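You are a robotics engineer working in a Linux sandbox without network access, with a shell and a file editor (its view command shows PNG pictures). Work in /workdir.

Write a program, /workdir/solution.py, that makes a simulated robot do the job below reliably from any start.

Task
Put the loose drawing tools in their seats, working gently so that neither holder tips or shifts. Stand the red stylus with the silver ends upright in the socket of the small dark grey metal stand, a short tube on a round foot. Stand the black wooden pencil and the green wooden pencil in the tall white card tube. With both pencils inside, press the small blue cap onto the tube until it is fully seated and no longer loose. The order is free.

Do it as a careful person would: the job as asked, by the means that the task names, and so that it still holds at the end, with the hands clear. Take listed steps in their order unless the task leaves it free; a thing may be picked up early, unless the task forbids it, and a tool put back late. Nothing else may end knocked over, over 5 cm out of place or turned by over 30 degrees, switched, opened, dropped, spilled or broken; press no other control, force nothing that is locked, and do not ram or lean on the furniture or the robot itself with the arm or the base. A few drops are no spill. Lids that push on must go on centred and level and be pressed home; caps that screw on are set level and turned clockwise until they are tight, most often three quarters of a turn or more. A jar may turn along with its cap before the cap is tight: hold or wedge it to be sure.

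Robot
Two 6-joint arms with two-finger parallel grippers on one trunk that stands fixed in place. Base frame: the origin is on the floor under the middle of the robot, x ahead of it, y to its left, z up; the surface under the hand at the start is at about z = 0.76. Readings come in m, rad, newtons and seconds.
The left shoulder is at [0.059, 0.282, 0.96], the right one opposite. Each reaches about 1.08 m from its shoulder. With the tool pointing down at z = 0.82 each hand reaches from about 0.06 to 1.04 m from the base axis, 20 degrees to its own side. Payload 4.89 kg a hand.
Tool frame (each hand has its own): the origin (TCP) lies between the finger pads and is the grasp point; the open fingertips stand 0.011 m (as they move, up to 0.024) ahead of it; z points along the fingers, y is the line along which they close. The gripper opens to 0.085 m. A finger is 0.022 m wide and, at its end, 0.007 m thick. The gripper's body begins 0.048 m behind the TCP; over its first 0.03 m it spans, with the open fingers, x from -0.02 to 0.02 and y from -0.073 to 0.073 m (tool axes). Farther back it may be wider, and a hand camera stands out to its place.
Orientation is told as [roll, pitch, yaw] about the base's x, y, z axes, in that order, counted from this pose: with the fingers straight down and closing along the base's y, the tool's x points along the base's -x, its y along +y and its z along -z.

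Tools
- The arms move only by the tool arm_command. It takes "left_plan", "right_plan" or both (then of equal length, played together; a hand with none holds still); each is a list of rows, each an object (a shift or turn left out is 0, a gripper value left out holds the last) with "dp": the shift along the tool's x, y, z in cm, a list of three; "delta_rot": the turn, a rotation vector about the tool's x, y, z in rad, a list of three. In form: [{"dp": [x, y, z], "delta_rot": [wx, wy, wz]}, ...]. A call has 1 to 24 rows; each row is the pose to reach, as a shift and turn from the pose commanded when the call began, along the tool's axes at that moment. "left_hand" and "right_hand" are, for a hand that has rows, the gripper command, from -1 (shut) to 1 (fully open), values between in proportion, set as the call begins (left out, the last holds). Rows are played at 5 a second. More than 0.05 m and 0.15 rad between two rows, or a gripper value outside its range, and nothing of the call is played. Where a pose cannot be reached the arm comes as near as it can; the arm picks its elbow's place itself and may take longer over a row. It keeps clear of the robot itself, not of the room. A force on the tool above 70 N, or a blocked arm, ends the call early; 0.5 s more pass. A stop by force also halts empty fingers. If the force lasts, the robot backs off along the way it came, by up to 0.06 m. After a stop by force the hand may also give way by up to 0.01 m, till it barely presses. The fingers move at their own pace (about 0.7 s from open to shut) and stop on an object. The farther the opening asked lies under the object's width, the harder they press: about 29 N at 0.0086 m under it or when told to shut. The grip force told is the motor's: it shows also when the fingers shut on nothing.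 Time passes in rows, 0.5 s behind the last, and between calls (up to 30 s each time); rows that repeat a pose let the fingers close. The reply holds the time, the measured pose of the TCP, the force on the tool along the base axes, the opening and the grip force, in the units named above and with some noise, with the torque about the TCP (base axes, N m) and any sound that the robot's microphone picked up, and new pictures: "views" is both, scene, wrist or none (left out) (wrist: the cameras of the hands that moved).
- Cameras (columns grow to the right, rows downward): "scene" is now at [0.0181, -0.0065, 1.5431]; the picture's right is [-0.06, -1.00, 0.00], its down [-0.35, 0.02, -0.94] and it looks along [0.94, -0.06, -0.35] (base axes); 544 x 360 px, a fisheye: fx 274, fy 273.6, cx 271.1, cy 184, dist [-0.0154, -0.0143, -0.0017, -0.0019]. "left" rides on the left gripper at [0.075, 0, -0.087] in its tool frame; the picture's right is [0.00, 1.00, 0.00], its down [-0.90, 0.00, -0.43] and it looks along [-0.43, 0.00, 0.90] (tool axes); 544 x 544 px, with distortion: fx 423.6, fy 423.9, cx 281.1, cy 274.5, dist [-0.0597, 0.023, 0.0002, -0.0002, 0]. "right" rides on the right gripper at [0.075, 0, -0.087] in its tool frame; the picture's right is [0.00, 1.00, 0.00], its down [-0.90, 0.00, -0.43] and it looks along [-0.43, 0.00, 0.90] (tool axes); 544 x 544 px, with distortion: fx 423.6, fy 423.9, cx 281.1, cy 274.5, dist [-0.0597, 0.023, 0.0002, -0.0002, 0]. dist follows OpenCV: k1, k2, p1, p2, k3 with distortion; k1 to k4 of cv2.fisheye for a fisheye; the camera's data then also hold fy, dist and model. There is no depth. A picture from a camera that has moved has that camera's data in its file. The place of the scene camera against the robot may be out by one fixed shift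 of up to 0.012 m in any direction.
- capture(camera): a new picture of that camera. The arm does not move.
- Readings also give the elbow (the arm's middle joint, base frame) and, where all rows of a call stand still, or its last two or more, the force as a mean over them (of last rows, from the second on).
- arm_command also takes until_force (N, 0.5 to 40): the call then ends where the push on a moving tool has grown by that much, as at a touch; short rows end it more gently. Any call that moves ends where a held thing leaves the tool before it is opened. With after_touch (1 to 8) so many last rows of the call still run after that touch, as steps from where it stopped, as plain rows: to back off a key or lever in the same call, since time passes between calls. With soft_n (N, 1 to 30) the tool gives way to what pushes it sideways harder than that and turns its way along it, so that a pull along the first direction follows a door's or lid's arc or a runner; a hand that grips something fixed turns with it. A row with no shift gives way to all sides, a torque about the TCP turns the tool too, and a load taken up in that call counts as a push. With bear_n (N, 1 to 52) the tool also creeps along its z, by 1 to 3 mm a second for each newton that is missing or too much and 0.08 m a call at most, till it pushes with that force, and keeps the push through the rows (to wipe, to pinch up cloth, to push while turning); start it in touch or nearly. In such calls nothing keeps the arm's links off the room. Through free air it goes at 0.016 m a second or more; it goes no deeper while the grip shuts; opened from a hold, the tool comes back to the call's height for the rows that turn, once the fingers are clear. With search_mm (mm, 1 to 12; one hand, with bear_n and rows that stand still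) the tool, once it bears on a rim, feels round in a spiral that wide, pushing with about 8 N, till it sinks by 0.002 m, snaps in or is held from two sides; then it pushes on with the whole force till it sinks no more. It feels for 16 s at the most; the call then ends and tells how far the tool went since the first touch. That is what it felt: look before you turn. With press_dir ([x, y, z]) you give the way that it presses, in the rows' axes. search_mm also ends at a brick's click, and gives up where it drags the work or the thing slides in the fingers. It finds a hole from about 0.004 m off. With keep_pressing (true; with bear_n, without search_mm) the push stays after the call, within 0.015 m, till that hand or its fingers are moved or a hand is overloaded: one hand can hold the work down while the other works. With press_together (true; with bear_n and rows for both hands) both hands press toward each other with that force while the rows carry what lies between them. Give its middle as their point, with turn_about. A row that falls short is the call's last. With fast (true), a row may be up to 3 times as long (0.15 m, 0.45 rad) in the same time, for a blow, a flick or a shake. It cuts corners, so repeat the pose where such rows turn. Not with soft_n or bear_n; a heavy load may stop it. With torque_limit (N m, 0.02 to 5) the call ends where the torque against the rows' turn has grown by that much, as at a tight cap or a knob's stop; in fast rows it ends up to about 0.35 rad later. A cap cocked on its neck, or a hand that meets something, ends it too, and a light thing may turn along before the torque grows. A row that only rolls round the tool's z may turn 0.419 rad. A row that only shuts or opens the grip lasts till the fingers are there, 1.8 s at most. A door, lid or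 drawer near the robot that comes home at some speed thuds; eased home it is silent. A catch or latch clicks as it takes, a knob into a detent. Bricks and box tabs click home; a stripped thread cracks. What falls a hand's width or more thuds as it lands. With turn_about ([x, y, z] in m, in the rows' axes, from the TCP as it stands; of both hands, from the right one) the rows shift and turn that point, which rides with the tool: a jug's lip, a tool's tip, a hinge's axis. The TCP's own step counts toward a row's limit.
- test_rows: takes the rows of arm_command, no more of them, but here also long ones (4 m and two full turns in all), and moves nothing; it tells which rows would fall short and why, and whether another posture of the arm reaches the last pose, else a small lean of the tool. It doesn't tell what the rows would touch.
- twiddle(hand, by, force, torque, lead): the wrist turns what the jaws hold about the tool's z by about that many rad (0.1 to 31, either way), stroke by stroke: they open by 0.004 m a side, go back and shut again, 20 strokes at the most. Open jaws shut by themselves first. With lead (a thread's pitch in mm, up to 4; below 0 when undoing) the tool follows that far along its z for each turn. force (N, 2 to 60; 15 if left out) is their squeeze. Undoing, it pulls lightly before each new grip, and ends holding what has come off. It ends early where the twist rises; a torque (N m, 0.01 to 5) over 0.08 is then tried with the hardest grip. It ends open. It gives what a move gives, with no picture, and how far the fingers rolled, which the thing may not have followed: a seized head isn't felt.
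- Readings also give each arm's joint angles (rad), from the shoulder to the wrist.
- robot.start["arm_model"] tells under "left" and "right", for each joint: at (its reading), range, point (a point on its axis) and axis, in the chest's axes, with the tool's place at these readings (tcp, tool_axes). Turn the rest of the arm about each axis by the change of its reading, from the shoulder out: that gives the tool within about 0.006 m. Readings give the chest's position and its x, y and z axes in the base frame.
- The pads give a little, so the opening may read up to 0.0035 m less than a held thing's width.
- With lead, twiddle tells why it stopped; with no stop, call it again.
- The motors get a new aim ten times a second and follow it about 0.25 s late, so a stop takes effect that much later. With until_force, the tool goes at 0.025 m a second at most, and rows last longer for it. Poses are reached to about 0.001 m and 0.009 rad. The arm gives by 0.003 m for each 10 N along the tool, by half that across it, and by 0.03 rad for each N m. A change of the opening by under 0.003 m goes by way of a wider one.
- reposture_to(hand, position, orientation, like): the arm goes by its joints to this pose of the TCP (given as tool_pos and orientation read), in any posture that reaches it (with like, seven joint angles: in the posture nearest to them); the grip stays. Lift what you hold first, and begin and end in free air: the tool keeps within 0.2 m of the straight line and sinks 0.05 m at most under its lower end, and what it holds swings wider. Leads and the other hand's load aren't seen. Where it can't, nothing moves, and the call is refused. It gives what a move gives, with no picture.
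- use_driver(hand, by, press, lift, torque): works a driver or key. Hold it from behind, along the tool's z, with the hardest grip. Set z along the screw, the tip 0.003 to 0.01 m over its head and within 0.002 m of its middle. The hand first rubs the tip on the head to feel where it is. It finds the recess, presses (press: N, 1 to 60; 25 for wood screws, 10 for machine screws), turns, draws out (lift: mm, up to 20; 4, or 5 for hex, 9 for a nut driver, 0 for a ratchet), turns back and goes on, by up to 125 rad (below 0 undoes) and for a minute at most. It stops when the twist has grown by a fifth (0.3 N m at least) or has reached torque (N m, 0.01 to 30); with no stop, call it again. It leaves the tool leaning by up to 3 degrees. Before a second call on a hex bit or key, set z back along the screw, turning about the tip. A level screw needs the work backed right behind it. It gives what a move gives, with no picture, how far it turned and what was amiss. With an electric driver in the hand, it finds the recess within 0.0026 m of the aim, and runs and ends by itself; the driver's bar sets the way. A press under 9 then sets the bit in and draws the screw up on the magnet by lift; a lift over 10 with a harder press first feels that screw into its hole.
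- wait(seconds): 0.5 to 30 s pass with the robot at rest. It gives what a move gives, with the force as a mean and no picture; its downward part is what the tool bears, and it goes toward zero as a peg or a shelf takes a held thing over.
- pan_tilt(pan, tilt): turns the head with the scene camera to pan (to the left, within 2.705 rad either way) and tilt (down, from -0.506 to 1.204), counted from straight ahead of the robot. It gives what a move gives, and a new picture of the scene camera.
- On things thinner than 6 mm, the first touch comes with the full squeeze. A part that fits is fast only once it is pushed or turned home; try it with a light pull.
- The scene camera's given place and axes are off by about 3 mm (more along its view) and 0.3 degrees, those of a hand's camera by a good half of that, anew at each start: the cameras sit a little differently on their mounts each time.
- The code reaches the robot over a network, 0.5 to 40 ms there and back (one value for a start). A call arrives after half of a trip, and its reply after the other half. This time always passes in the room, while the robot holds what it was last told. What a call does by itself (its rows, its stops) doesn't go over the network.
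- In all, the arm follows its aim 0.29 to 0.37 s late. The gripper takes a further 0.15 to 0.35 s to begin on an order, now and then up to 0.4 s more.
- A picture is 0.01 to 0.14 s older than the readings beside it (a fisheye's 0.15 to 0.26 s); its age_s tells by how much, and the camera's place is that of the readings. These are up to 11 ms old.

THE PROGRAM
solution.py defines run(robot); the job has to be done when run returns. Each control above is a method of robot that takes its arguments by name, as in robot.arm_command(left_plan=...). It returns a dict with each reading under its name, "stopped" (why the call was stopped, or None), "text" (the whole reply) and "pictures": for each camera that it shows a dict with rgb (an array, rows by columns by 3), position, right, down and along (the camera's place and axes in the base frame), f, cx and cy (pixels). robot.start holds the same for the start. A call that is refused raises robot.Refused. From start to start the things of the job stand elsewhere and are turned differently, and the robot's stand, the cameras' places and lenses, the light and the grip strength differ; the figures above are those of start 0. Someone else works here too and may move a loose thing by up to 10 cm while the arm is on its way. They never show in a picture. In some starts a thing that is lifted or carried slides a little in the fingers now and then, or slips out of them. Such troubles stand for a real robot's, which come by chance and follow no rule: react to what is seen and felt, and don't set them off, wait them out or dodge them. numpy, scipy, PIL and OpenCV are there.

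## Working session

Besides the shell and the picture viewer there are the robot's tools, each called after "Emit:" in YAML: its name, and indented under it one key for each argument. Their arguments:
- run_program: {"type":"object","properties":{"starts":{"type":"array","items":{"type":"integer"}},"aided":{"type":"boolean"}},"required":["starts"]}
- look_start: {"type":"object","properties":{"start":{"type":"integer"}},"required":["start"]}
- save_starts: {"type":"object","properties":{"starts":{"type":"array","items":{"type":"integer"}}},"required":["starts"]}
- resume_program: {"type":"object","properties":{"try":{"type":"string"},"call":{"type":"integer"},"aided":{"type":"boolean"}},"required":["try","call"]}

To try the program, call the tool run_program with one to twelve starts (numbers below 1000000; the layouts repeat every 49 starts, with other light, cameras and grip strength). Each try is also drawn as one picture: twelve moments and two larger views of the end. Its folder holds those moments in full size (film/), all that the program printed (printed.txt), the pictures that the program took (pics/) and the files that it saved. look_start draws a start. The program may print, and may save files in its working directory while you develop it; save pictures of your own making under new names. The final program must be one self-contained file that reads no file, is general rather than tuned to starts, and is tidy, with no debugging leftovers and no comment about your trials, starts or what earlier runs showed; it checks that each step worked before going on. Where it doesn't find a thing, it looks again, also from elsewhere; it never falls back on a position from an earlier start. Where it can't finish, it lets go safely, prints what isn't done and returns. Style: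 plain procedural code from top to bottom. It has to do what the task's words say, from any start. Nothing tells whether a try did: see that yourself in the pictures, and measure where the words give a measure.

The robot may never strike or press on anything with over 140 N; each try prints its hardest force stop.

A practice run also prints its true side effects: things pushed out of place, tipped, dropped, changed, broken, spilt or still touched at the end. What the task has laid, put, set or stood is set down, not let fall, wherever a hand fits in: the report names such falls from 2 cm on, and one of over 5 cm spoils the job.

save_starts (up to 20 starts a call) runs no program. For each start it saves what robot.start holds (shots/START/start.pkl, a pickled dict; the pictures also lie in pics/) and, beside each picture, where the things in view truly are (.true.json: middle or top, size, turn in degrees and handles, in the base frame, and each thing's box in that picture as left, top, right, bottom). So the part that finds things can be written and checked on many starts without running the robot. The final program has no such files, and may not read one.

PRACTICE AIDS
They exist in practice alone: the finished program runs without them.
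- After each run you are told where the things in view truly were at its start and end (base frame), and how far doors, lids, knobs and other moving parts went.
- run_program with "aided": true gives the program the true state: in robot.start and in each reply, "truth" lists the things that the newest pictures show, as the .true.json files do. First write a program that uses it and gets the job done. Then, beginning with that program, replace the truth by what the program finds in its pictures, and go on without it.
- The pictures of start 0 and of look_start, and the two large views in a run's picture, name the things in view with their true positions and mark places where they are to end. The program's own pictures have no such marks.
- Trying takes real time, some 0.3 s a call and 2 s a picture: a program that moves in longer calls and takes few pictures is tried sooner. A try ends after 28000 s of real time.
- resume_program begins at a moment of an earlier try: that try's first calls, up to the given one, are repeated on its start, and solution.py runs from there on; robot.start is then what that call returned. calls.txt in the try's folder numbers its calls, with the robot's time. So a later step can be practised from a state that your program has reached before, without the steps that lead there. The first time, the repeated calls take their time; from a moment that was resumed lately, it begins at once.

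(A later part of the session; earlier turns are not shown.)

```bash
cd /workdir && cat dev/p3_camera.py dev/p4_find.py
```

```text
# ---------------------------------------------------------------- pictures

def make_view(picture, hand, opening, mount, wood):
    """A hand camera's picture, straightened, as log colours less that of the wood, with the
    fingers blanked out. The camera's pose is corrected by the error of its mount."""
    lens = np.array([[picture["f"], 0, picture["cx"]], [0, picture["fy"], picture["cy"]], [0, 0, 1]])
    rgb = np.asarray(picture["rgb"], np.float32)
    warp = cv2.initUndistortRectifyMap(lens, np.array(picture["dist"], float), None, lens, rgb.shape[1::-1],
                                       cv2.CV_32FC1)
    rgb = cv2.remap(rgb, *warp, cv2.INTER_CUBIC, borderMode=cv2.BORDER_REPLICATE)
    axes = Rotation.from_matrix(np.array([picture["right"], picture["down"], picture["along"]]).T).as_matrix()
    place = np.array(picture["position"], float)
    view = SimpleNamespace(hand=hand, given=(place, axes), focus=np.diag(lens)[:2], centre=lens[:2, 2],
                           colours=(np.log(np.maximum(rgb, 0) + 8) - wood).astype(np.float32))
    remount(view, mount)
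    reach = finger_reach(opening)
    for side in (1, -1):
        finger = [(x, side * (opening / 2 + y), z) for x in (-0.013, 0.013) for y, z in
                  ((0, reach + 0.002), (0.011, reach + 0.002), (0.024, reach - 0.036), (0.05, -0.06), (0, -0.06))]
        blank(view, place + (np.array(finger) - CAMERA_PLACE) @ CAMERA_AXES @ axes.T)
    return view


def remount(view, mount):
    """Correct a camera's pose: by a shift and a turn in its own axes and a shift of its whole arm."""
    place, axes = view.given
    view.place, view.axes = place + axes @ mount[:3] + mount[6:], axes @ turn(mount[3:6])


def pixels(view, points):
    """The column and row at which points show."""
    local = (points - view.place) @ view.axes
    return local[..., :2] / np.maximum(local[..., 2:], 1e-3) * view.focus + view.centre


def blank(view, corners):
    """Take what a convex body hides out of a view."""
    outline = cv2.convexHull(np.clip(pixels(view, corners), -5000, 5000).astype(np.int32))
    view.colours[cv2.fillConvexPoly(np.zeros(view.colours.shape[:2], np.uint8), outline, 1) > 0] = np.nan


def sample(view, points):
    """The colours at a grid of points; nan where the view doesn't show them."""
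    return cv2.remap(view.colours, pixels(view, points).astype(np.float32), None, cv2.INTER_LINEAR,
                     borderMode=cv2.BORDER_CONSTANT, borderValue=(np.nan,) * 4)


def level_grid(area, height, step):
    """Points of a level grid between an area's two corners, indexed by x and y."""
    x, y = np.meshgrid(*(np.arange(low, high, step) for low, high in zip(*area)), indexing="ij")
    return np.stack([x, y, np.full_like(x, height)], -1)


def blurred(image, sigma):
    """A Gaussian blur that passes over nan."""
    known = np.isfinite(image)
    total = cv2.GaussianBlur(np.where(known, image, 0).astype(np.float32), (0, 0), sigma)
    return total / np.maximum(cv2.GaussianBlur(known.astype(np.float32), (0, 0), sigma), 1e-6)


def wood_colour(view):
    colours = sample(view, level_grid(OPEN_DESK, TABLE, 0.005)).reshape(-1, 3)
    return np.nanmedian(colours, 0)


def calibrate(views):
    """The correction (see remount) for each hand's camera with which the wood grain of all these
    views falls together on the table."""
    mounts, slot = np.zeros((2, 9)), {"left": slice(0, 9), "right": slice(9, 18)}
    prior = 100 / np.tile(np.repeat([0.002, 0.004, 0.002], 3), 2) ** 2
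    for step, sigma in [(0.003, 1.5)] * 4 + [(0.002, 1.0)] * 2 + [(0.0015, 0.8)] * 2:
        grid = level_grid(OPEN_DESK, TABLE, step)
        grains = [grain_of(view, grid, step, sigma) for view in views]
        normal, wanted = np.diag(prior), -prior * mounts.ravel()
        for one, two in combinations(grains, 2):
            both = one.wood & two.wood
            misfit, slopes = one.grain[both] - two.grain[both], np.zeros((both.sum(), 18))
            slopes[:, slot[one.hand]] += one.slopes[both]
            slopes[:, slot[two.hand]] -= two.slopes[both]
            weighted = slopes.T / (1 + (misfit / 0.7) ** 2)
            normal, wanted = normal + weighted @ slopes, wanted + weighted @ misfit
        mounts += np.linalg.solve(normal, wanted).reshape(2, 9)
        for view in views:
            remount(view, mounts.ravel()[slot[view.hand]])
    return dict(zip(SIDE, mounts))


def grain_of(view, grid, step, sigma):
    """Where a view shows wood on a grid, the grain there, and how a correction would move it."""
    colours = sample(view, grid)
    grain = blurred(colours[..., 1], sigma) - blurred(colours[..., 1], 4 * sigma)
    wood = np.isfinite(colours[..., 1]) & (blurred(colours[..., 0] - colours[..., 2], 1.0) > -0.6)
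    wood = cv2.erode(wood.astype(np.uint8), np.ones((round(0.012 / step),) * 2)) > 0
    grain /= grain[wood].std()
    (gx, gy), ray = np.gradient(grain, step), np.float32(grid - view.place)
    pull = np.stack([gx, gy, -(gx * ray[..., 0] + gy * ray[..., 1]) / ray[..., 2]], -1)
    axes = np.float32(view.axes)
    return SimpleNamespace(hand=view.hand, wood=wood, grain=grain,
                           slopes=np.concatenate([pull @ axes, np.cross(ray, pull) @ axes, pull], -1))


def mosaic(views):
    """One view of the whole desk as from far above: the median of these views."""
    step, distance = 0.001, 20.0
    grid = level_grid(DESK, TABLE + 0.004, step)
    layers = np.sort([sample(view, grid) - wood_colour(view) for view in views], axis=0)
    count = np.isfinite(layers).sum(0, keepdims=True)
    colours = sum(np.take_along_axis(layers, index, 0)[0] for index in ((count - 1) // 2, count // 2)) / 2
    middle = np.array(grid.shape[:2]) // 2
    return SimpleNamespace(place=grid[tuple(middle)] + distance * UP, axes=np.array([[0, 1, 0], [1, 0, 0], [0, 0, -1]]),
                           focus=np.full(2, distance / step), centre=middle[::-1], colours=colours)


# ---------------------------------------------------------------- finding things

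def paint(colours, name):
    weights, floor = PAINTS[name]
    return np.maximum(colours @ np.float32(weights), floor)


def match(view, probes, points, axes, gap):
    """How well a view shows a thing in each of these poses, up to 1. A probe compares the colours a
    gap inside and outside an edge, on the thing's left and right, and the weaker side counts."""
    rays = view.place - points
    across = np.cross(axes, rays + 1e-6)
    across /= np.linalg.norm(across, axis=1, keepdims=True)
    frames = np.stack([across, np.cross(across, axes), -axes], 1)
    gap = max(gap, 0.7 * np.linalg.norm(rays, axis=1).mean() / view.focus[0])
    score = 0
    for name, weight, edge, outward in probes:
        local = np.array([edge - gap * outward, edge + gap * outward])[:, None] * [[[1, 1, 1]], [[-1, 1, 1]]]
        colours = sample(view, points[:, None] + local.reshape(-1, 3) @ frames).reshape(len(points), 2, 2, -1, 3)
        if name == "any":
            contrast = 2 * np.linalg.norm(colours[:, 0] - colours[:, 1], axis=-1)
        else:
            contrast = paint(colours[:, 0], name) - paint(colours[:, 1], name)
        score = score + weight * np.nan_to_num(np.tanh(1.5 * contrast).min(1)).mean(1)
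    return score


def best_of(views, probes, kind, points, axes, gap):
    """The pose, of these, that the views bear out best; only the three best views count for each."""
    scores = np.sort([match(view, probes, points, axes, gap) for view in views], axis=0)[-3:].mean(0)
    best = scores.argmax()
    return make_thing(kind, points[best], axes[best], scores[best])


def search(views, probes, thing, moves, counts, gap, pivot=0.0):
    """The best pose on a grid round a thing's pose. A move is a step of its point and of its
    axis, which turns about a pivot that far behind the point; counts are the steps each way."""
    steps = np.stack(np.meshgrid(*(np.arange(-count, count + 1) for count in counts)), -1).reshape(-1, len(moves))
    changes = steps[np.argsort(np.abs(steps).sum(1))] @ np.reshape(moves, (-1, 6))
    axes = thing.axis + changes[:, 3:]
    axes /= np.linalg.norm(axes, axis=1, keepdims=True)
    return best_of(views, probes, thing.kind, thing.point + changes[:, :3] + pivot * (axes - thing.axis), axes, gap)


def polish(views, probes, thing, shifts, leans, step, pivot=0.0):
    """Refine a pose by ever smaller steps: shifts along some directions, leans toward others."""
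    lever = max(thing.kind.length / 2, thing.kind.radius)
    moves = np.array([(*shift, 0, 0, 0) for shift in shifts] + [(0, 0, 0, *lean / lever) for lean in leans])
    while step > 0.00008:
        thing = search(views, probes, thing, step * moves, [1] * len(moves), 1.3 * step, pivot)
        step *= 0.72
    return thing


def find_rod(view, kind, area):
    """The likeliest place of a rod that lies on the table within an area."""
    step, angles = 0.002, np.radians(np.arange(0, 180, 3))
    grid = level_grid(area, TABLE + kind.radius, step)
    key = np.nan_to_num(paint(sample(view, grid), kind.marks[0][0]))
    ridges = np.minimum(cv2.morphologyEx(key, cv2.MORPH_TOPHAT, np.ones((7, 7))), 1)
    start, end = kind.body
    x, y = step * np.mgrid[-40:41, -40:41]
    lines = [cv2.filter2D(ridges, -1, np.float32((np.abs(y * np.cos(a) - x * np.sin(a)) < step)
                                                 & (np.hypot(x, y) < (end - start) / 2))) for a in angles]
    angle, row, column = np.unravel_index(np.argpartition(lines, -3000, axis=None)[-3000:], np.shape(lines))
    axes = np.array([heading(a + half) for half in (0, np.pi) for a in angles[angle]])
    middles = np.tile(grid[row, column], (2, 1))
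    rod = best_of([view], kind.marks, kind, middles + (start + end) / 2 * axes, axes, 0.003)
    aside = np.cross(UP, rod.axis)
    rod = polish([view], kind.marks, rod, [rod.axis, aside], [aside], step, kind.length / 2)
    return best_of([view], kind.marks, kind, rod.point[None], rod.axis[None], 0.0025)


def find_round(views, kind, area):
    """The likeliest place of a round thing that stands on the table within an area."""
    step = 0.006
    points = level_grid(area, TABLE + kind.length, step).reshape(-1, 3)
    thing = best_of(views, kind.marks, kind, points, np.tile(UP, (len(points), 1)), step)
    thing = search(views, kind.edges, thing, np.eye(6)[:2] * 0.001, [14, 14], 0.001)
    thing = polish(views, kind.edges, thing, np.eye(3)[:2], [], 0.0007)
    return best_of(views, kind.marks, kind, thing.point[None], thing.axis[None], 0.003)


def find(views, kind, area, least=0.45):
    """Where a thing is on the table within an area, or None if the views don't show it there."""
    thing = find_rod(views[0], kind, area) if kind.shape == "rod" else find_round(views, kind, area)
    return thing if thing.score > least else None


def around(point, reach):
    return point[:2] - reach, point[:2] + reach


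def find_erasers(view, tube):
    """Where the pink ends of pencils show inside the tube, as offsets from its axis."""
    step, height = 0.0005, tube.point[2] - TUBE.depth + BLACK_PENCIL.length
    grid = level_grid(around(tube.point, 0.02), height, step)
    offsets = (grid - tube.point) * [1, 1, 0]
    pink = (paint(sample(view, grid), "pink") > 0.5) & (np.linalg.norm(offsets, axis=-1) < 0.0165)
    share, found = cv2.GaussianBlur(np.float32(pink), (0, 0), 0.0015 / step), []
    while share.max() > 0.6:
        found.append(offsets[np.unravel_index(share.argmax(), share.shape)])
        share[np.linalg.norm(offsets - found[-1], axis=-1) < 0.005] = 0
    return found


def fit_held_rod(own, other, pose, load):
    """A held rod's pose from its own hand's view, which shows how it lies across the pads, and from a
    view from the side, which shows how it has slid and turned between them."""
    rod, edges, across = carried(pose, load), load.kind.edges, pose[1][:, 1]
    pivot, still = (load.point - [0, 0, 0.02]) @ load.axis, np.zeros(3)
    for _ in range(2):
        within = np.cross(across, rod.axis)
        rod = search([own], edges, rod, [(0.0003 * across, still), (still, 0.004 * across)], [5, 15], 0.0005, pivot)
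        rod = search([other], edges, rod, [(0.001 * within, still), (still, 0.008 * within)], [6, 90], 0.001, pivot)
        rod = search([own, other], edges, rod, [(0.0007 * rod.axis, still)], [40], 0.001)
    rod = polish([own, other], edges, rod, [across, within, rod.axis], [across, within], 0.0006, pivot)
    rod.score = min(match(view, edges, rod.point[None], rod.axis[None], 0.0008)[0] for view in (own, other))
    return rod


def fit_cap(view, probes, cap):
    """The cap's full pose from one close view, starting from a guess."""
    ray = unit(cap.point - view.place)
    side = unit(np.cross(cap.axis, ray))
    shifts, leans = [ray, side, np.cross(ray, side)], [side, np.cross(cap.axis, side)]
    cap = search([view], probes, cap, [(0.001 * shift, np.zeros(3)) for shift in shifts[1:]], [8, 8], 0.0015)
    return polish([view], probes, cap, [3 * ray] + shifts[1:], [2 * lean for lean in leans], 0.001)
```

```bash
cd /workdir && cat dev/p2_motion.py dev/p5_look.py
```

```text
# ---------------------------------------------------------------- keeping clear

def hand_balls(opening, load):
    """Balls (x, y, z, radius) in the tool frame that cover the hand: first twelve for its load, if
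    there is one, then twelve for the finger pads."""
    half, reach = opening / 2, finger_reach(opening)
    balls = [] if load is None else [(*point, load.kind.radius) for point in points_along(load, 12)]
    balls += [(x, side * (half + 0.004), reach - back, 0.007)
              for side in (1, -1) for x in (0.006, -0.006) for back in (0.006, 0.018, 0.03)]
    for side in (1, -1):
        balls += [(0, side * (half + 0.013), reach - 0.046, 0.018),
                  (0, side * (0.03 + half / 2), reach - 0.064, 0.019),
                  (0, side * (0.046 + half / 5), -0.06, 0.02), (0, side * 0.022, -0.078, 0.026)]
    balls += [(0.082, 0, -0.1, 0.024), (0.052, 0, -0.116, 0.012), (-0.044, 0, -0.094, 0.024),
              (-0.044, 0, -0.11, 0.022)]
    balls += [(0, 0, z, 0.045) for z in (-0.12, -0.15, -0.18, -0.21, -0.24, -0.265)]
    return np.array(balls)


def arm_balls(hand, q, opening, load=None):
    """Centres (one row per posture) and radii of balls that cover a whole arm, hand first."""
    arm, balls = arm_frames(hand, q), hand_balls(opening, load)
    centres, radii = [arm.tcp[:, None] + np.einsum("nij,kj->nki", arm.axes, balls[:, :3])], [balls[:, 3]]
    aside = WRIST_OFFSET * arm.inward
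    for start, end, radius, count in ((arm.knuckle, arm.wrist + aside - 0.02 * arm.link, 0.045, 4),
                                      (arm.wrist + aside, arm.wrist - 0.02 * arm.inward, 0.048, 5),
                                      (arm.wrist, arm.elbow, 0.052, 10), (arm.elbow, arm.elbow + aside, 0.07, 3),
                                      (arm.elbow + aside, arm_base(hand) + aside, 0.063, 8)):
        centres.append(start[:, None] + np.linspace(0, 1, count)[:, None] * (end - start)[:, None])
        radii.append(np.full(count, radius))
    return np.concatenate(centres, 1), np.concatenate(radii)


def distance_to(thing, points):
    """How far points are from a thing and from what is under it."""
    if thing.kind.shape == "rod":
        posts = np.array([(x, y, 0.006, z + 0.005) for x, y, z in points_along(thing, 14)])
    else:
        posts = np.array([(*thing.point[:2], radius, thing.point[2] - depth) for radius, depth in thing.kind.outline])
    x, y, z = np.moveaxis(points[..., None], -2, 0)
    across = np.maximum(np.hypot(x - posts[:, 0], y - posts[:, 1]) - posts[:, 2], 0)
    return np.hypot(across, np.maximum(z - posts[:, 3], 0)).min(-1)


def distance_to_clutter(cell, points):
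    """How far points are from the desk's other things, which count as all of one height."""
    index = np.clip(np.round((points[..., :2] - DESK[0]) / 0.001).astype(int), 0, np.array(cell.room.shape) - 1)
    across = cell.room[index[..., 0], index[..., 1]] + np.maximum(DESK[0][0] - points[..., 0], 0)
    return np.hypot(across, np.maximum(points[..., 2] - TABLE - cell.clutter_height, 0))


def clearance(cell, hand, q, opening, load=None, meets=()):
    """For each of these postures, the smallest gap between an arm and its surroundings. Where the
    pads and their load are to meet named things, their gaps to those and to the desk don't count."""
    centres, radii = arm_balls(hand, q, opening, load)
    working = 0 if not meets else 12 if load is None else 24
    gaps = np.minimum(distance_to_clutter(cell, centres), centres[..., 2] - TABLE)
    gaps[:, :working] = np.inf
    for name, thing in cell.things.items():
        first = working if name in meets else 0
        gaps[:, first:] = np.minimum(gaps[:, first:], distance_to(thing, centres[:, first:]))
    return (np.minimum(gaps, CEILING - centres[..., 2]) - radii).min(1)


def arm_gap(cell, hand, q, opening, load=None):
    """For each of these postures, the smallest gap between an arm and the other arm as it stands."""
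    other = OTHER[hand]
    centres, radii = arm_balls(hand, q, opening, load)
    (fixed,), fixed_radii = arm_balls(other, joints_of(cell, other), opening_of(cell, other), cell.load[other])
    squares = (centres ** 2).sum(-1)[..., None] + (fixed ** 2).sum(-1) - 2 * centres @ fixed.T
    return (np.sqrt(np.maximum(squares, 0)) - radii[:, None] - fixed_radii).min((1, 2))


def route(cell, hand, goal, opening):
    """The best of a fan of ways through joint space that raise or draw in the arm at either end: short,
    well clear of everything and with any load over the desk. None if none of them is clear."""
    start, load = joints_of(cell, hand), cell.load[hand]
    rise, fold = np.array([0, -1, 0, -1, 0, 0]), np.array([0, -1, 1, 0, 0, 0])
    lifts = [a * rise + b * fold for a, b in ((0, 0), (0.15, 0), (0.3, 0), (0.5, 0), (0.2, 0.3), (0.15, 0.6))]
    ways = [np.vstack([start, np.clip([start + a, goal + b], JOINT_LOW - 0.03, JOINT_HIGH + 0.03), goal])
            for a in lifts for b in lifts]
    lengths = [np.linalg.norm(np.diff(way, axis=0), axis=1).sum() for way in ways]
    best, best_cost = None, np.inf
    for index in np.argsort(lengths):
        way, length = ways[index], lengths[index]
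        if length >= best_cost:
            break
        q = np.vstack([np.linspace(a, b, int(np.abs(b - a).max() / 0.04) + 2) for a, b in zip(way, way[1:])])
        gaps = np.minimum(clearance(cell, hand, q, opening, load), arm_gap(cell, hand, q, opening, load) - 0.02)
        risk = np.maximum(1 - gaps / 0.1, 0) ** 2
        if load is not None:
            arm = arm_frames(hand, q)
            risk += np.clip((cell.desk_edge + 0.05 - (arm.tcp + arm.axes @ middle_of(load))[:, 0]) / 0.3, 0, 0.3)
        cost = length + 12 * risk[1:] @ np.linalg.norm(np.diff(q, axis=0), axis=1)
        if gaps.min() > min(0.006, gaps[0] - 0.002) and cost < best_cost:
            best, best_cost = q, cost
    return best


# ---------------------------------------------------------------- moving

def play(cell, hand, poses, opening=None, **limits):
    """Command these poses as rows. Returns why the motion was stopped, or None."""
    if opening is not None:
        limits[hand + "_hand"] = 2 * opening / FULL_OPENING - 1
    for first in range(0, len(poses), 24):
        part, (place, axes) = poses[first:first + 24], cell.aim[hand]
        rows = [{"dp": (100 * axes.T @ (p - place)).tolist(),
                 "delta_rot": Rotation.from_matrix(axes.T @ r).as_rotvec().tolist()} for p, r in part]
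        cell.reply = cell.robot.arm_command(**{hand + "_plan": rows}, **limits)
        now = pose_of(cell, hand)
        if cell.reply["stopped"]:
            way = [cell.aim[hand]] + part
            way = way[:1] + [pose for a, b in zip(way, way[1:]) for pose in straight(a, b, 0.0005, 0.005)]
            cell.aim[hand] = min(way, key=lambda pose: pose_gap(pose, now))
            return cell.reply["stopped"]
        cell.aim[hand] = part[-1]
        if pose_gap(part[-1], now) > 0.025:
            return "the arm fell short"
    return None


def paced(poses, step):
    """Rows picked from a finely spaced way: at most a step apart, and easing out at the end."""
    places, axes = np.array([pose[0] for pose in poses]), np.array([pose[1] for pose in poses])
    turns = Rotation.from_matrix(axes[:-1].transpose(0, 2, 1) @ axes[1:]).as_rotvec()
    effort = np.maximum(np.linalg.norm(np.diff(places, axis=0), axis=1) / step,
                        np.linalg.norm(turns, axis=1) / min(20 * step, 0.13))
    progress = np.concatenate([[0], np.cumsum(effort + 1e-9)])
    tail = [0, 0.03, 0.12, 0.35, 0.8] if step > 0.002 else [0]
    rows = []
    for left in np.concatenate([tail, np.arange(tail[-1] + 0.9, progress[-1])])[::-1]:
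        if left < progress[-1]:
            at = np.interp(progress[-1] - left, progress, np.arange(len(poses)))
            i = min(int(at), len(poses) - 2)
            rows.append((places[i] + (at - i) * (places[i + 1] - places[i]), axes[i] @ turn((at - i) * turns[i])))
    return rows


def glide(cell, hand, goal, step=0.025, **limits):
    """Move the tool in a straight line. Returns why it was stopped, or None."""
    return play(cell, hand, paced([cell.aim[hand]] + straight(cell.aim[hand], goal, 0.02), step), **limits)


def travel(cell, hand, goal, opening=None, may_ask=True):
    """Move the tool to a pose by a clear way; the other arm makes room if it must."""
    posture, width = solve_arm(hand, goal), max(opening or 0, opening_of(cell, hand))
    if posture is None:
        raise Trouble(f"the {hand} arm can't reach where it is to go")
    if may_ask and cell.load[OTHER[hand]] is None:
        way = np.linspace(joints_of(cell, hand), posture, 20)
        if arm_gap(cell, hand, way, width, cell.load[hand]).min() < 0.08:
            park(cell, OTHER[hand])
    way = route(cell, hand, posture, width)
    if way is None:
        raise Trouble(f"there is no clear way for the {hand} arm")
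    arm = arm_frames(hand, way)
    stopped = play(cell, hand, paced([cell.aim[hand]] + list(zip(arm.tcp, arm.axes))[1:], 0.04), opening)
    if stopped:
        raise Trouble(f"the {hand} arm was stopped on its way: {stopped}")


def park(cell, hand):
    rest = np.array([0.42, 0.7 * SIDE[hand], 1.2]), tool_axes(0.6 * SIDE[hand], 0)
    if pose_gap(cell.aim[hand], rest) > 0.01:
        travel(cell, hand, rest, may_ask=False)


def set_fingers(cell, hand, opening):
    """Move the fingers and wait until they stand still."""
    play(cell, hand, [cell.aim[hand]] * 5, opening)
    for _ in range(3):
        before = opening_of(cell, hand)
        play(cell, hand, [cell.aim[hand]])
        if abs(opening_of(cell, hand) - before) < 0.0008:
            break


def trim(cell, hand, pose, point, tolerance):
    """Nudge the tool until a point that rides on it reads where it would be at this pose."""
    for _ in range(5):
        place, axes = pose_of(cell, hand)
        error = pose[0] + pose[1] @ point - place - axes @ point
        if np.all(np.abs(error) <= tolerance):
            return
        play(cell, hand, [shifted(cell.aim[hand], np.clip(0.8 * error, -0.004, 0.004))])


def trimmed(cell, hand, before, after):
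    """The aim that takes the tool from where it now is, as if that were one pose, to another."""
    place, axes = cell.aim[hand]
    return after[0] + place - before[0], after[1] @ before[1].T @ axes


# ---------------------------------------------------------------- looking

def take_view(cell, hand):
    picture = cell.robot.capture(camera=hand)["pictures"][hand]
    return make_view(picture, hand, opening_of(cell, hand), cell.mounts[hand], cell.wood[hand])


def viewpoints(cell, target, distance, leans, hands, along):
    """Places for a camera, as (hand, pose), the handiest first: the earlier leans are the better,
    and a direction, if one is given, is the line along which to look."""
    options = []
    for hand, azimuth, (rank, lean), spin, dip in product(hands, circle(18), enumerate(leans), (0, np.pi), (0.1, 0.35)):
        askew = 0 if along is None else abs(np.cross(heading(azimuth), along)[2])
        pose = camera_pose(target, distance, azimuth, lean, spin, dip if along is None else dip - 0.2)
        q = solve_arm(hand, pose) if askew < 0.9 else None
        if q is not None:
            way = np.linalg.norm(q - joints_of(cell, hand))
            options.append((0.3 * way + 3 * strain(q) + 0.7 * rank + 4 * askew ** 2 + dip, hand, pose, q))
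    for _, hand, pose, q in sorted(options, key=lambda option: option[0]):
        if clearance(cell, hand, q, FULL_OPENING)[0] > 0.02:
            if cell.load[OTHER[hand]] is None or arm_gap(cell, hand, q, FULL_OPENING)[0] > 0.06:
                yield hand, pose


def looks(cell, target, distance, leans, hands=tuple(SIDE), along=None):
    """Views of a target from up to three different places, each taken when it is asked for."""
    used = []
    for hand, pose in viewpoints(cell, target, distance, np.radians(leans), hands, along):
        camera = pose[0] + pose[1] @ CAMERA_PLACE
        if all(np.linalg.norm(camera - earlier) > 0.15 * distance for earlier in used):
            used.append(camera)
            travel(cell, hand, pose, FULL_OPENING)
            if opening_of(cell, hand) < FULL_OPENING - 0.003:
                set_fingers(cell, hand, FULL_OPENING)
            yield take_view(cell, hand)
            if len(used) == 3:
                return


def survey(cell):
    """Look over the whole desk with both hands. The first survey also calibrates the cameras."""
    views = []
    for hand, side in SIDE.items():
        park(cell, OTHER[hand])
        if opening_of(cell, hand) < FULL_OPENING - 0.003:
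            set_fingers(cell, hand, FULL_OPENING)
        for x, y, distance, azimuth, lean, spin in SURVEY:
            angles = np.radians([side * azimuth, lean, side * spin])
            travel(cell, hand, camera_pose((x, side * y, TABLE), distance, *angles))
            views.append(take_view(cell, hand))
    if not cell.calibrated:
        cell.wood = {hand: np.median([wood_colour(view) for view in views if view.hand == hand], 0) for hand in SIDE}
        for view in views:
            view.colours -= cell.wood[view.hand]
        cell.mounts, cell.calibrated = calibrate(views), True
        cell.aim = {hand: shifted(cell.aim[hand], cell.mounts[hand][6:]) for hand in SIDE}
    for name in ("tube", "stand"):
        holder = find(views, KINDS[name], DESK, least=0.35)
        note(cell, name, holder)
        if holder is not None:
            for view, (radius, depth) in product(views, holder.kind.outline):
                ring = holder.point + (radius + 0.002) * np.array([heading(angle) for angle in circle(12)])
                blank(view, np.vstack([ring - depth * UP, ring - holder.kind.length * UP]))
    desk = mosaic(views)
    for name in (*PENCILS, "cap", "stylus"):
        if name not in cell.seated:
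            note(cell, name, find([desk], KINDS[name], DESK))
    map_desk(cell, desk)


def note(cell, name, thing):
    """Keep where a thing is, or with None that its place isn't known."""
    cell.things.pop(name, None)
    if thing is not None:
        cell.things[name], cell.last_seen[name] = thing, middle_of(thing)


def map_desk(cell, desk):
    """From a mosaic: the desk's near edge, and for each spot the distance to anything else on it."""
    colours = blurred(desk.colours, 2.5)
    bare = np.uint8(np.isfinite(desk.colours[..., 0]) & (paint(colours, "grey") < 0.45) & (colours[..., 0] > -0.45))
    edge = np.argmax(bare.mean(1) > 0.8)
    bare[:edge + 10] = 1
    for thing in cell.things.values():
        ends = np.round(pixels(desk, points_along(thing, 2))).astype(int).tolist()
        cv2.line(bare, *ends, 1, 110 if thing.kind is TUBE else round(2000 * thing.kind.radius) + 24)
    _, labels, stats, _ = cv2.connectedComponentsWithStats(1 - bare)
    bare[stats[labels, cv2.CC_STAT_AREA] < 350] = 1
    cell.room = 0.001 * cv2.distanceTransform(bare, cv2.DIST_L2, 5)
    cell.desk_edge, cell.clutter_height = DESK[0][0] + 0.001 * edge, CLUTTER_HEIGHT


def seek(cell, name):
    """Make sure that a thing's place is known: look where it was last, then over the whole desk."""
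    if name not in cell.things and name in cell.last_seen:
        spot = cell.last_seen[name] * [1, 1, 0] + TABLE * UP
        for view, _ in zip(looks(cell, spot, 0.42, (20, 35, 50)), range(2)):
            note(cell, name, find([view], KINDS[name], around(spot, 0.25), least=0.55))
            if name in cell.things:
                break
    if name not in cell.things:
        survey(cell)
    if name not in cell.things:
        raise Trouble(f"the {name} is nowhere to be seen on the desk")
    return cell.things[name]


def see_holder(cell, name, view):
    """Find a holder in a close view. Returns it, or None if the view doesn't show it."""
    holder = cell.things[name]
    seen = find([view], holder.kind, around(holder.point, 0.13), least=0.3)
    if seen is not None:
        note(cell, name, seen)
    return seen


def pencil_is_in(cell, name):
    """Whether a look into the tube shows one eraser more than those of the other pencils in it."""
    wanted = 1 + sum(other in cell.seated for other in PENCILS if other != name)
    tube = seek(cell, "tube")
    for view in looks(cell, tube.point, 0.17, (0, 6, 12, 18, 24)):
        rim = search([view], TUBE.edges, tube, np.eye(6)[:2] * 0.001, [15, 15], 0.001)
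        if rim.score > 0.25:
            cell.erasers = find_erasers(view, polish([view], TUBE.edges, rim, np.eye(3)[:2], [], 0.0007))
            if len(cell.erasers) >= wanted:
                return True
    return False


def cap_on_tube(cell):
    """The cap as a close look shows it on the tube's mouth, or None."""
    tube = seek(cell, "tube")
    for view in looks(cell, tube.point, 0.17, (40, 50, 30)):
        cap = fit_cap(view, CAP.flange, make_thing(CAP, tube.point + 0.002 * UP, UP))
        if match(view, CAP.marks, cap.point[None], cap.axis[None], 0.003)[0] > 0.45:
            return cap
    return None


def cap_is_home(cell, name):
    """Whether the cap has snapped in and sits level and low on the tube."""
    cap = cap_on_tube(cell)
    return (cap is not None and cell.snapped and angle_between(cap.axis, UP) < np.radians(6)
            and cap.point[2] < TABLE + TUBE.length + 0.006)


def stylus_stands(cell, name):
    """Whether a look shows the stylus upright and down in the stand's socket."""
    stand = seek(cell, "stand")
    for view in looks(cell, stand.point + 0.02 * UP, 0.26, (55, 45, 65)):
        stylus = make_thing(STYLUS, stand.point - STAND.depth * UP, -UP)
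        aside, still = unit(np.cross(UP, stand.point - view.place)), np.zeros(3)
        moves = [(0.001 * aside, still), (still, 0.012 * aside), (0.001 * UP, still)]
        stylus = search([view], STYLUS.edges, stylus, moves, [4, 14, 14], 0.001)
        if stylus.score > 0.3 and stylus.point[2] < stand.point[2] - STAND.depth + 0.008:
            note(cell, name, stylus)
            return True
    return False
```

```bash
cd /workdir && cat dev/p6_plan.py dev/p7_job.py
```

```text
# ---------------------------------------------------------------- planning

def effort(cell, hand, poses, opening, load, meets):
    """The cost of a straight move through these poses, the first of them in free air; infinite
    where the arm can't make it or would touch something."""
    q = postures(hand, poses)
    if q is None:
        return np.inf
    gap = min(clearance(cell, hand, q, opening, load, meets).min(), clearance(cell, hand, q[0], opening, load)[0] - 0.008)
    return np.inf if gap < 0.003 else 3 * strain(q) + 100 * max(0.02 - gap, 0)


def rod_grasp(rod, from_tip, tilt, spin, yaw=0.0):
    spot = (rod.point - from_tip * rod.axis) * [1, 1, 0] + (TABLE + 0.0009) * UP
    return fingertips_at(spot, tool_axes(bearing(rod.axis) + yaw, np.radians(tilt), spin), 2 * rod.kind.radius)


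def seating_grasps(thing):
    """Grasps (cost, pose) from which a thing can go into its holder. A pencil is taken by the eraser,
    so that it can be lowered deep into the tube; the cap by the flange, with its plug free."""
    if thing.kind is CAP:
        return [(tilt / 20, fingertips_at(thing.point - tilt * 0.00015 * heading(azimuth) - (0.0036 + tilt * 0.00005) * UP,
                                          tool_axes(azimuth, np.radians(tilt), spin), 2 * CAP.radius))
                for azimuth in circle(18) for tilt, spin in ((0, 0), (20, 0), (20, np.pi))]
    from_tip, tilt = (0.066, 45) if thing.kind is STYLUS else (0.173, 0)
    return [(10 * abs(yaw), rod_grasp(thing, from_tip, tilt, np.pi, yaw)) for yaw in (0, 0.13, -0.13)]


def carrying_grasps(rod):
    """Grasps (cost, pose) round a rod's middle, only good for moving it on the table."""
    middles = (0.066,) if rod.kind is STYLUS else (0.086, 0.05, 0.12)
    return [(abs(tilt) / 30 + 20 * abs(from_tip - middles[0]), rod_grasp(rod, from_tip, tilt, spin))
            for from_tip in middles for tilt in (0, 20, -20, 40, -40) for spin in (0, np.pi)]


def grips(cell, name, thing, grasps, hands=tuple(SIDE)):
    """Those of these grasps that a hand can make, the best first."""
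    found = []
    for hand, (cost, pose) in product(hands, grasps):
        cost += effort(cell, hand, [shifted(pose, HOVER * UP), pose], thing.kind.opening, None, [name])
        if cost < np.inf:
            found.append(SimpleNamespace(hand=hand, pose=pose, load=in_tool(pose, thing), cost=cost))
    return sorted(found, key=lambda grip: grip.cost)


def between_pads(load):
    """A load as the closing pads leave it: in the plane between them."""
    return make_thing(load.kind, load.point * [1, 0, 1], unit(load.axis * [1, 0, 1]))


def cap_pose(load, axes, rim, low, aside, height, tilt):
    """The tool pose with the cap dipped toward a direction and the middle of its underside so far
    that way from the middle of the tube's rim and so high over it."""
    axes = turn(np.radians(tilt) * np.cross(UP, low)) @ turn_between(axes @ load.axis, UP) @ axes
    return rim + aside * low + height * UP - axes @ points_along(load, 2)[1], axes


def seat_poses(load, holder, axes):
    """The tool's poses, near these axes, over a holder and down in it."""
    if load.kind is CAP:
        axes = turn_between(axes @ load.axis, UP) @ axes
        low = unit(axes[:, 0] * [1, 1, 0]) * (-1 if axes[2, 0] > 0.17 else 1)
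        return [cap_pose(load, axes, holder.point, low, *step) for step in ((-0.025, 0.05, 0), (0, 0.002, 15), (0, 0, 0))]
    over = placing(load, axes, holder.point + (0.018 if load.kind is STYLUS else 0.03) * UP, -UP)
    pads = np.array([(x, 0, z) for x in (PAD_HALF_WIDTH, -PAD_HALF_WIDTH) for z in (finger_reach(0), -0.012)])
    pad_room = (over[0] + pads @ over[1].T)[:, 2].min() - holder.point[2] - 0.002
    tip_room = carried(over, load).point[2] - holder.point[2] + holder.kind.depth + 0.003
    return [over, shifted(over, -min(pad_room, tip_room) * UP)]


def plan_seat(cell, name, hand, load):
    """The best way to bring a load to its holder: (cost, poses). A rod is best turned so that the
    other hand can see it from the side."""
    holder, upright = cell.things[load.kind.holder], UP if load.kind is CAP else -UP
    level = turn_between(TOOL_DOWN @ load.axis, upright) @ TOOL_DOWN
    sight = unit((holder.point - arm_base(OTHER[hand])) * [1, 1, 0])
    best = np.inf, None
    for azimuth in circle(24):
        poses = seat_poses(load, holder, turn(azimuth * UP) @ level)
        cost = effort(cell, hand, poses, 2 * load.kind.radius + 0.01, load, [name, load.kind.holder])
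        if cost < np.inf:
            cost += 0.3 * np.linalg.norm(solve_arm(hand, poses[0])[3:] - [1.8, 1.57, 0])
            cost += 0 if load.kind is CAP else 1.5 * (1 - abs(poses[0][1][:, 1] @ sight))
            best = min(best, (cost, poses), key=lambda option: option[0])
    return best


def seat_costs(cell, name):
    """For each hand, and each of the ways that seating grasps hold a thing, the cost of seating it."""
    thing, costs = cell.things[name], {}
    for hand, (_, pose) in product(SIDE, seating_grasps(thing)[:3 if thing.kind is CAP else 1]):
        load = in_tool(pose, thing)
        costs[hand, grip_style(load)] = plan_seat(cell, name, hand, load)[0]
    return costs


def grip_style(load):
    return round(np.degrees(np.arctan2(load.axis[0], abs(load.axis[2]))) / 15)


def direct_grip(cell, name, thing, costs):
    """The best grip by which one hand can both take a thing from this pose and seat it, or None."""
    hands = {hand for (hand, _), cost in costs.items() if cost < np.inf}
    options = grips(cell, name, thing, seating_grasps(thing), sorted(hands))
    for grip in options:
        grip.cost += costs[grip.hand, grip_style(grip.load)]
    return min((grip for grip in options if grip.cost < np.inf), key=lambda grip: grip.cost, default=None)


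def free_places(cell, name):
    """Poses in which a thing could lie on the desk, the roomiest first."""
    kind, places = KINDS[name], []
    others = [thing for other, thing in cell.things.items() if other != name]
    area = (cell.desk_edge + 0.06, -0.45), (0.92, 0.5)
    for middle in level_grid(area, TABLE + kind.radius, 0.05).reshape(-1, 3):
        if kind is CAP:
            things = [make_thing(kind, middle * [1, 1, 0] + (TABLE + kind.length) * UP, UP)]
        else:
            things = [make_thing(kind, middle + kind.length / 2 * heading(a), heading(a)) for a in circle(8)]
        for thing in things:
            points = points_along(thing, 5)
            room = np.min([distance_to_clutter(cell, points), points[:, 0] - cell.desk_edge]
                          + [distance_to(other, points) - 0.04 * (other.kind is TUBE) for other in others])
            if room > 0.035:
                places.append((np.linalg.norm(middle[:2] - [0.7, 0]) - 4 * min(room, 0.09), thing))
    return [thing for _, thing in sorted(places, key=lambda place: place[0])]


def laying_pose(cell, name, hand, grip, place):
    """The cost and the tool pose of laying a thing down at a place, held as this grip took it."""
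    if place.kind is CAP:
        poses = [placing(grip.load, turn(angle * UP) @ grip.pose[1], place.point, UP) for angle in circle(8)]
    else:
        swing = bearing(place.axis) - bearing(grip.pose[1] @ grip.load.axis)
        poses = [placing(grip.load, turn(swing * UP) @ grip.pose[1], place.point, place.axis)]
    options = [(effort(cell, hand, [shifted(pose, HOVER * UP), pose], place.kind.opening, grip.load, [name]), pose)
               for pose in poses]
    return min(options, key=lambda option: option[0])


def plan_laying(cell, name, options, costs):
    """One of these grips and a tool pose that lays the thing where it can be taken for seating."""
    found = []
    for place in free_places(cell, name):
        onward = direct_grip(cell, name, place, costs)
        for grip in options if onward else []:
            cost, pose = laying_pose(cell, name, grip.hand, grip, place)
            if cost < np.inf:
                found.append((cost + grip.cost + onward.cost + 0.02 * len(found), grip, pose))
                break
        if len(found) == 12:
            break
    return min(found, key=lambda option: option[0])[1:] if found else (None, None)


# ---------------------------------------------------------------- handling

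def holds(cell, hand, kind):
    return abs(opening_of(cell, hand) - 2 * kind.radius + 0.0005) < 0.003


def check_hold(cell, name, hand):
    if not holds(cell, hand, KINDS[name]):
        raise Trouble(f"the fingers stand {1000 * opening_of(cell, hand):.1f} mm apart: they don't hold the {name}")


def pick(cell, name, grip):
    """Look at a thing once more from just above, grasp it and lift it."""
    hand, kind, expected = grip.hand, KINDS[name], cell.things[name]
    travel(cell, hand, shifted(grip.pose, HOVER * UP), kind.opening)
    thing = find([take_view(cell, hand)], kind, around(middle_of(expected), 0.05), least=0.35)
    if thing is None or np.abs(points_along(thing, 2) - points_along(expected, 2)).max() > 0.008:
        note(cell, name, None)
        raise Trouble(f"the {name} isn't where it was seen before")
    pose = placing(grip.load, grip.pose[1], thing.point, thing.axis)
    note(cell, name, None)
    stopped = glide(cell, hand, shifted(pose, 0.012 * UP), 0.012)
    stopped = stopped or glide(cell, hand, pose, 0.003, until_force=4)
    if stopped and pose_of(cell, hand)[0][2] > pose[0][2] + 0.002:
        raise Trouble(f"the fingers met something on their way down to the {name}")
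    trim(cell, hand, pose, finger_reach(0) * UP, [0.001, 0.001, 0.0006])
    set_fingers(cell, hand, 0)
    check_hold(cell, name, hand)
    grip.pose = pose_of(cell, hand)
    grip.load = between_pads(in_tool(grip.pose, thing))
    cell.load[hand], cell.grip = grip.load, grip
    glide(cell, hand, shifted(cell.aim[hand], HOVER * UP), 0.012)
    check_hold(cell, name, hand)


def lay_down(cell, name, hand, pose):
    """Lower what a hand holds to the table, let go and rise."""
    travel(cell, hand, shifted(pose, HOVER * UP))
    check_hold(cell, name, hand)
    if not glide(cell, hand, shifted(pose, 0.012 * UP), 0.005, until_force=5):
        glide(cell, hand, pose, 0.0015, until_force=4)
    cell.last_seen[name] = middle_of(carried(pose, cell.load[hand]))
    let_go(cell, hand, KINDS[name].opening, HOVER * UP)


def let_go(cell, hand, opening, away):
    cell.load[hand] = None
    set_fingers(cell, hand, opening)
    glide(cell, hand, shifted(cell.aim[hand], away), 0.012)


def fetch(cell, name):
    """Pick a thing up so that it can be seated; if no hand can do both from where it lies, first
    lay it where one can. Returns the hand."""
    for _ in range(2):
        thing = seek(cell, name)
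        seek(cell, thing.kind.holder)
        for cell.clutter_height in (CLUTTER_HEIGHT, 0.015):
            costs = seat_costs(cell, name)
            grip = direct_grip(cell, name, thing, costs)
            if grip is not None:
                pick(cell, name, grip)
                return grip.hand
            grasps = seating_grasps(thing) if thing.kind is CAP else carrying_grasps(thing)
            grip, pose = plan_laying(cell, name, grips(cell, name, thing, grasps)[:6], costs)
            if grip is not None:
                break
        else:
            note(cell, name, None)
            raise Trouble(f"no hand can take the {name} from where it lies")
        pick(cell, name, grip)
        lay_down(cell, name, grip.hand, pose)
    raise Trouble(f"the {name} still lies where no hand can seat it from")


def free_hands(cell, name):
    """After trouble: raise the hands, and lay down what one of them still holds."""
    for hand in SIDE:
        load = cell.load[hand]
        if load is not None and not holds(cell, hand, load.kind):
            cell.last_seen[name] = middle_of(carried(pose_of(cell, hand), load))
            cell.load[hand] = load = None
        if clearance(cell, hand, joints_of(cell, hand), opening_of(cell, hand), load)[0] < 0.008:
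            if load is None and opening_of(cell, hand) < KINDS[name].opening - 0.003:
                set_fingers(cell, hand, KINDS[name].opening)
            glide(cell, hand, shifted(cell.aim[hand], 0.05 * UP), 0.012)
        if load is not None:
            ways = (laying_pose(cell, name, hand, cell.grip, place) for place in free_places(cell, name))
            pose = next((pose for cost, pose in ways if cost < 1), None)
            if pose is None:
                raise Trouble(f"there is no free place for the {name}")
            lay_down(cell, name, hand, pose)


def bring_over(cell, name, hand):
    """Carry a load to its holder. Returns the tool's axes there."""
    cost, poses = plan_seat(cell, name, hand, cell.load[hand])
    if poses is None:
        raise Trouble(f"the {hand} hand can't bring the {name} to its holder as it holds it")
    travel(cell, hand, poses[0])
    check_hold(cell, name, hand)
    return poses


def measure_rod(cell, name, hand):
    """Measure a rod that hangs over its holder, and the holder, with both cameras."""
    load, pose = cell.load[hand], pose_of(cell, hand)
    target = carried(pose, load).point + 0.25 * load.kind.length * UP
    for view in looks(cell, target, 0.15 + 0.85 * load.kind.length, (55, 45, 65), [OTHER[hand]], pose[1][:, 1]):
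        check_hold(cell, name, hand)
        own = take_view(cell, hand)
        rod = fit_held_rod(own, view, pose, load)
        if rod.score > 0.25 and see_holder(cell, load.kind.holder, view):
            cell.load[hand] = in_tool(pose, rod)
            return
    note(cell, load.kind.holder, None)
    raise Trouble(f"no view from the side shows both the {name} and its holder")


def aim_in_tube(cell, tries):
    """Where in the tube's mouth a pencil is to go: beside the line that one inside may lean along."""
    if not cell.erasers:
        return np.zeros(3)
    return 0.008 * heading(bearing(cell.erasers[0]) + (1.85, -1.85, np.pi)[tries % 3])


def seat_rod(cell, name, hand):
    """Carry a rod to its holder, measure how it hangs, and lower it in."""
    kind, nominal = KINDS[name], cell.load[hand]
    bring_over(cell, name, hand)
    for tries in range(5):
        measure_rod(cell, name, hand)
        load, holder = cell.load[hand], cell.things[kind.holder]
        offset = aim_in_tube(cell, tries) if kind.holder == "tube" else np.zeros(3)
        over, down = (shifted(pose, offset) for pose in seat_poses(load, holder, pose_of(cell, hand)[1]))
        drop = carried(down, load).point[2] - holder.point[2] + holder.kind.depth
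        if angle_between(load.axis, nominal.axis) > np.radians(20) or drop > (0.008 if kind is STYLUS else 0.046):
            raise Trouble(f"the {name} has slid too far in the fingers")
        way = postures(hand, [cell.aim[hand], over, down])
        if way is None or pose_gap(over, cell.aim[hand]) > 0.03:
            bring_over(cell, name, hand)
            continue
        if arm_gap(cell, hand, way, kind.opening, load).min() < 0.03:
            park(cell, OTHER[hand])
        glide(cell, hand, over, 0.006)
        trim(cell, hand, over, load.point, [0.0008, 0.0008, 0.002])
        check_hold(cell, name, hand)
        start, cell.last_seen[name] = cell.aim[hand], holder.point
        glide(cell, hand, trimmed(cell, hand, over, down), 0.005, until_force=3.5)
        if pose_of(cell, hand)[0][2] < down[0][2] + 0.006 or not holds(cell, hand, kind):
            let_go(cell, hand, 0.026, -0.06 * down[1][:, 2] if kind is STYLUS else 0.06 * UP)
            return
        print(f"The {name} met something on its way in.")
        glide(cell, hand, start, 0.012)
    raise Trouble(f"the {name} doesn't go into the {kind.holder}")


def measure_cap(cell, hand):
    """Measure the held cap and the tube's rim in one view. Returns the middle of the rim."""
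    view, pose = take_view(cell, hand), pose_of(cell, hand)
    cap, tube = fit_cap(view, CAP.edges, carried(pose, cell.load[hand])), see_holder(cell, "tube", view)
    if tube is None:
        note(cell, "tube", None)
        raise Trouble("the tube doesn't show under the cap")
    if cap.score < 0.2:
        raise Trouble("the cap doesn't show between the fingers as it should")
    cell.load[hand], ray = between_pads(in_tool(pose, cap)), unit(tube.point - view.place)
    return polish([view], TUBE.edges[1:], tube, [3 * ray, *np.eye(3)[:2]], [], 0.0005).point


def seat_cap(cell, name, hand):
    """Carry the cap to the tube, put one edge of its plug into the mouth, level it, and let go."""
    poses = bring_over(cell, name, hand)
    for _ in range(4):
        rim, load = measure_cap(cell, hand), cell.load[hand]
        if np.linalg.norm(rim - points_along(carried(poses[2], load), 2)[1]) > 0.02:
            poses = bring_over(cell, name, hand)
            continue
        axes, low = poses[2][1], unit((poses[2][0] - poses[0][0]) * [1, 1, 0])
        high, dipped, *steps = (cap_pose(load, axes, rim, low, *step) for step in (
            (-0.003, 0.015, 15), (-0.003, 0.0015, 15), (0.001, 0.0013, 15), (0.0012, 0, 10), (0.0012, -0.0014, 5),
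            (0.0012, -0.0028, 0), (0, -0.0042, 0)))
        start = cell.aim[hand]
        glide(cell, hand, high, 0.01)
        trim(cell, hand, high, load.point, 0.0005)
        check_hold(cell, name, hand)
        cell.last_seen[name] = rim
        stopped = glide(cell, hand, trimmed(cell, hand, high, dipped), 0.003, until_force=4)
        if not stopped:
            trim(cell, hand, dipped, load.point, 0.0006)
            way = [cell.aim[hand]] + [trimmed(cell, hand, dipped, step) for step in steps]
            stopped = play(cell, hand, paced(way, 0.0007), until_force=5)
        if not stopped or not holds(cell, hand, CAP):
            let_go(cell, hand, CAP.opening, 0.03 * UP)
            press_cap(cell, hand, rim)
            return
        print("The cap met the tube's rim.")
        glide(cell, hand, shifted(cell.aim[hand], 0.015 * UP), 0.004)
        glide(cell, hand, start, 0.01)
    raise Trouble("the cap doesn't go into the tube's mouth")


def press_cap(cell, hand, rim):
    """Press on the cap's flange with both fingertips, a little harder each time, until it snaps in."""
    opening = 0.022
    over = fingertips_at(rim + 0.01 * UP, tool_axes_level(cell.aim[hand][1]), opening)
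    set_fingers(cell, hand, opening)
    glide(cell, hand, over, 0.008)
    trim(cell, hand, over, finger_reach(opening) * UP, 0.001)
    start = cell.aim[hand]
    for force in (14, 20):
        glide(cell, hand, shifted(start, -0.018 * UP), 0.0008, until_force=force)
        cell.snapped = "snap" in str(cell.reply.get("heard"))
        glide(cell, hand, start, 0.004)
        if cell.snapped:
            break
    glide(cell, hand, shifted(start, 0.05 * UP))


def tool_axes_level(axes):
    """These tool axes with the line between the fingers made level."""
    return turn_between(axes[:, 1], unit(axes[:, 1] * [1, 1, 0])) @ axes


# ---------------------------------------------------------------- the job

def put_in_place(cell, name, seat, is_seated):
    """Fetch a thing and seat it, and begin again after any trouble, until a look shows it seated."""
    holder = KINDS[name].holder
    for attempt in range(ATTEMPTS + 1):
        try:
            free_hands(cell, name)
            if name not in cell.things and name in cell.last_seen:
                if np.linalg.norm((cell.last_seen[name] - seek(cell, holder).point)[:2]) < 0.03 and is_seated(cell, name):
                    cell.seated.add(name)
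                    return
            if attempt < ATTEMPTS:
                seat(cell, name, fetch(cell, name))
        except (Trouble, cell.robot.Refused) as trouble:
            print(f"Trouble with the {name}: {trouble}.")


def run(robot):
    cell = SimpleNamespace(
        robot=robot, reply=robot.start, load=dict.fromkeys(SIDE), grip=None, things={}, last_seen={}, seated=set(),
        erasers=[], snapped=False, calibrated=False, mounts=dict.fromkeys(SIDE, np.zeros(9)),
        wood=dict.fromkeys(SIDE, 0), room=np.zeros((1, 1)), clutter_height=TUBE.length, desk_edge=DESK[0][0])
    cell.aim = {hand: pose_of(cell, hand) for hand in SIDE}
    for name in PENCILS:
        put_in_place(cell, name, seat_rod, pencil_is_in)
    if cell.seated.issuperset(PENCILS):
        put_in_place(cell, "cap", seat_cap, cap_is_home)
    put_in_place(cell, "stylus", seat_rod, stylus_stands)
    for hand in SIDE:
        try:
            park(cell, hand)
        except (Trouble, robot.Refused) as trouble:
            print(f"Trouble with the {hand} arm: {trouble}.")
    left_over = [name for name in (*PENCILS, "cap", "stylus") if name not in cell.seated]
    print("Not seated: " + ", ".join(left_over) + "." if left_over else "All four things are seated.")
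```

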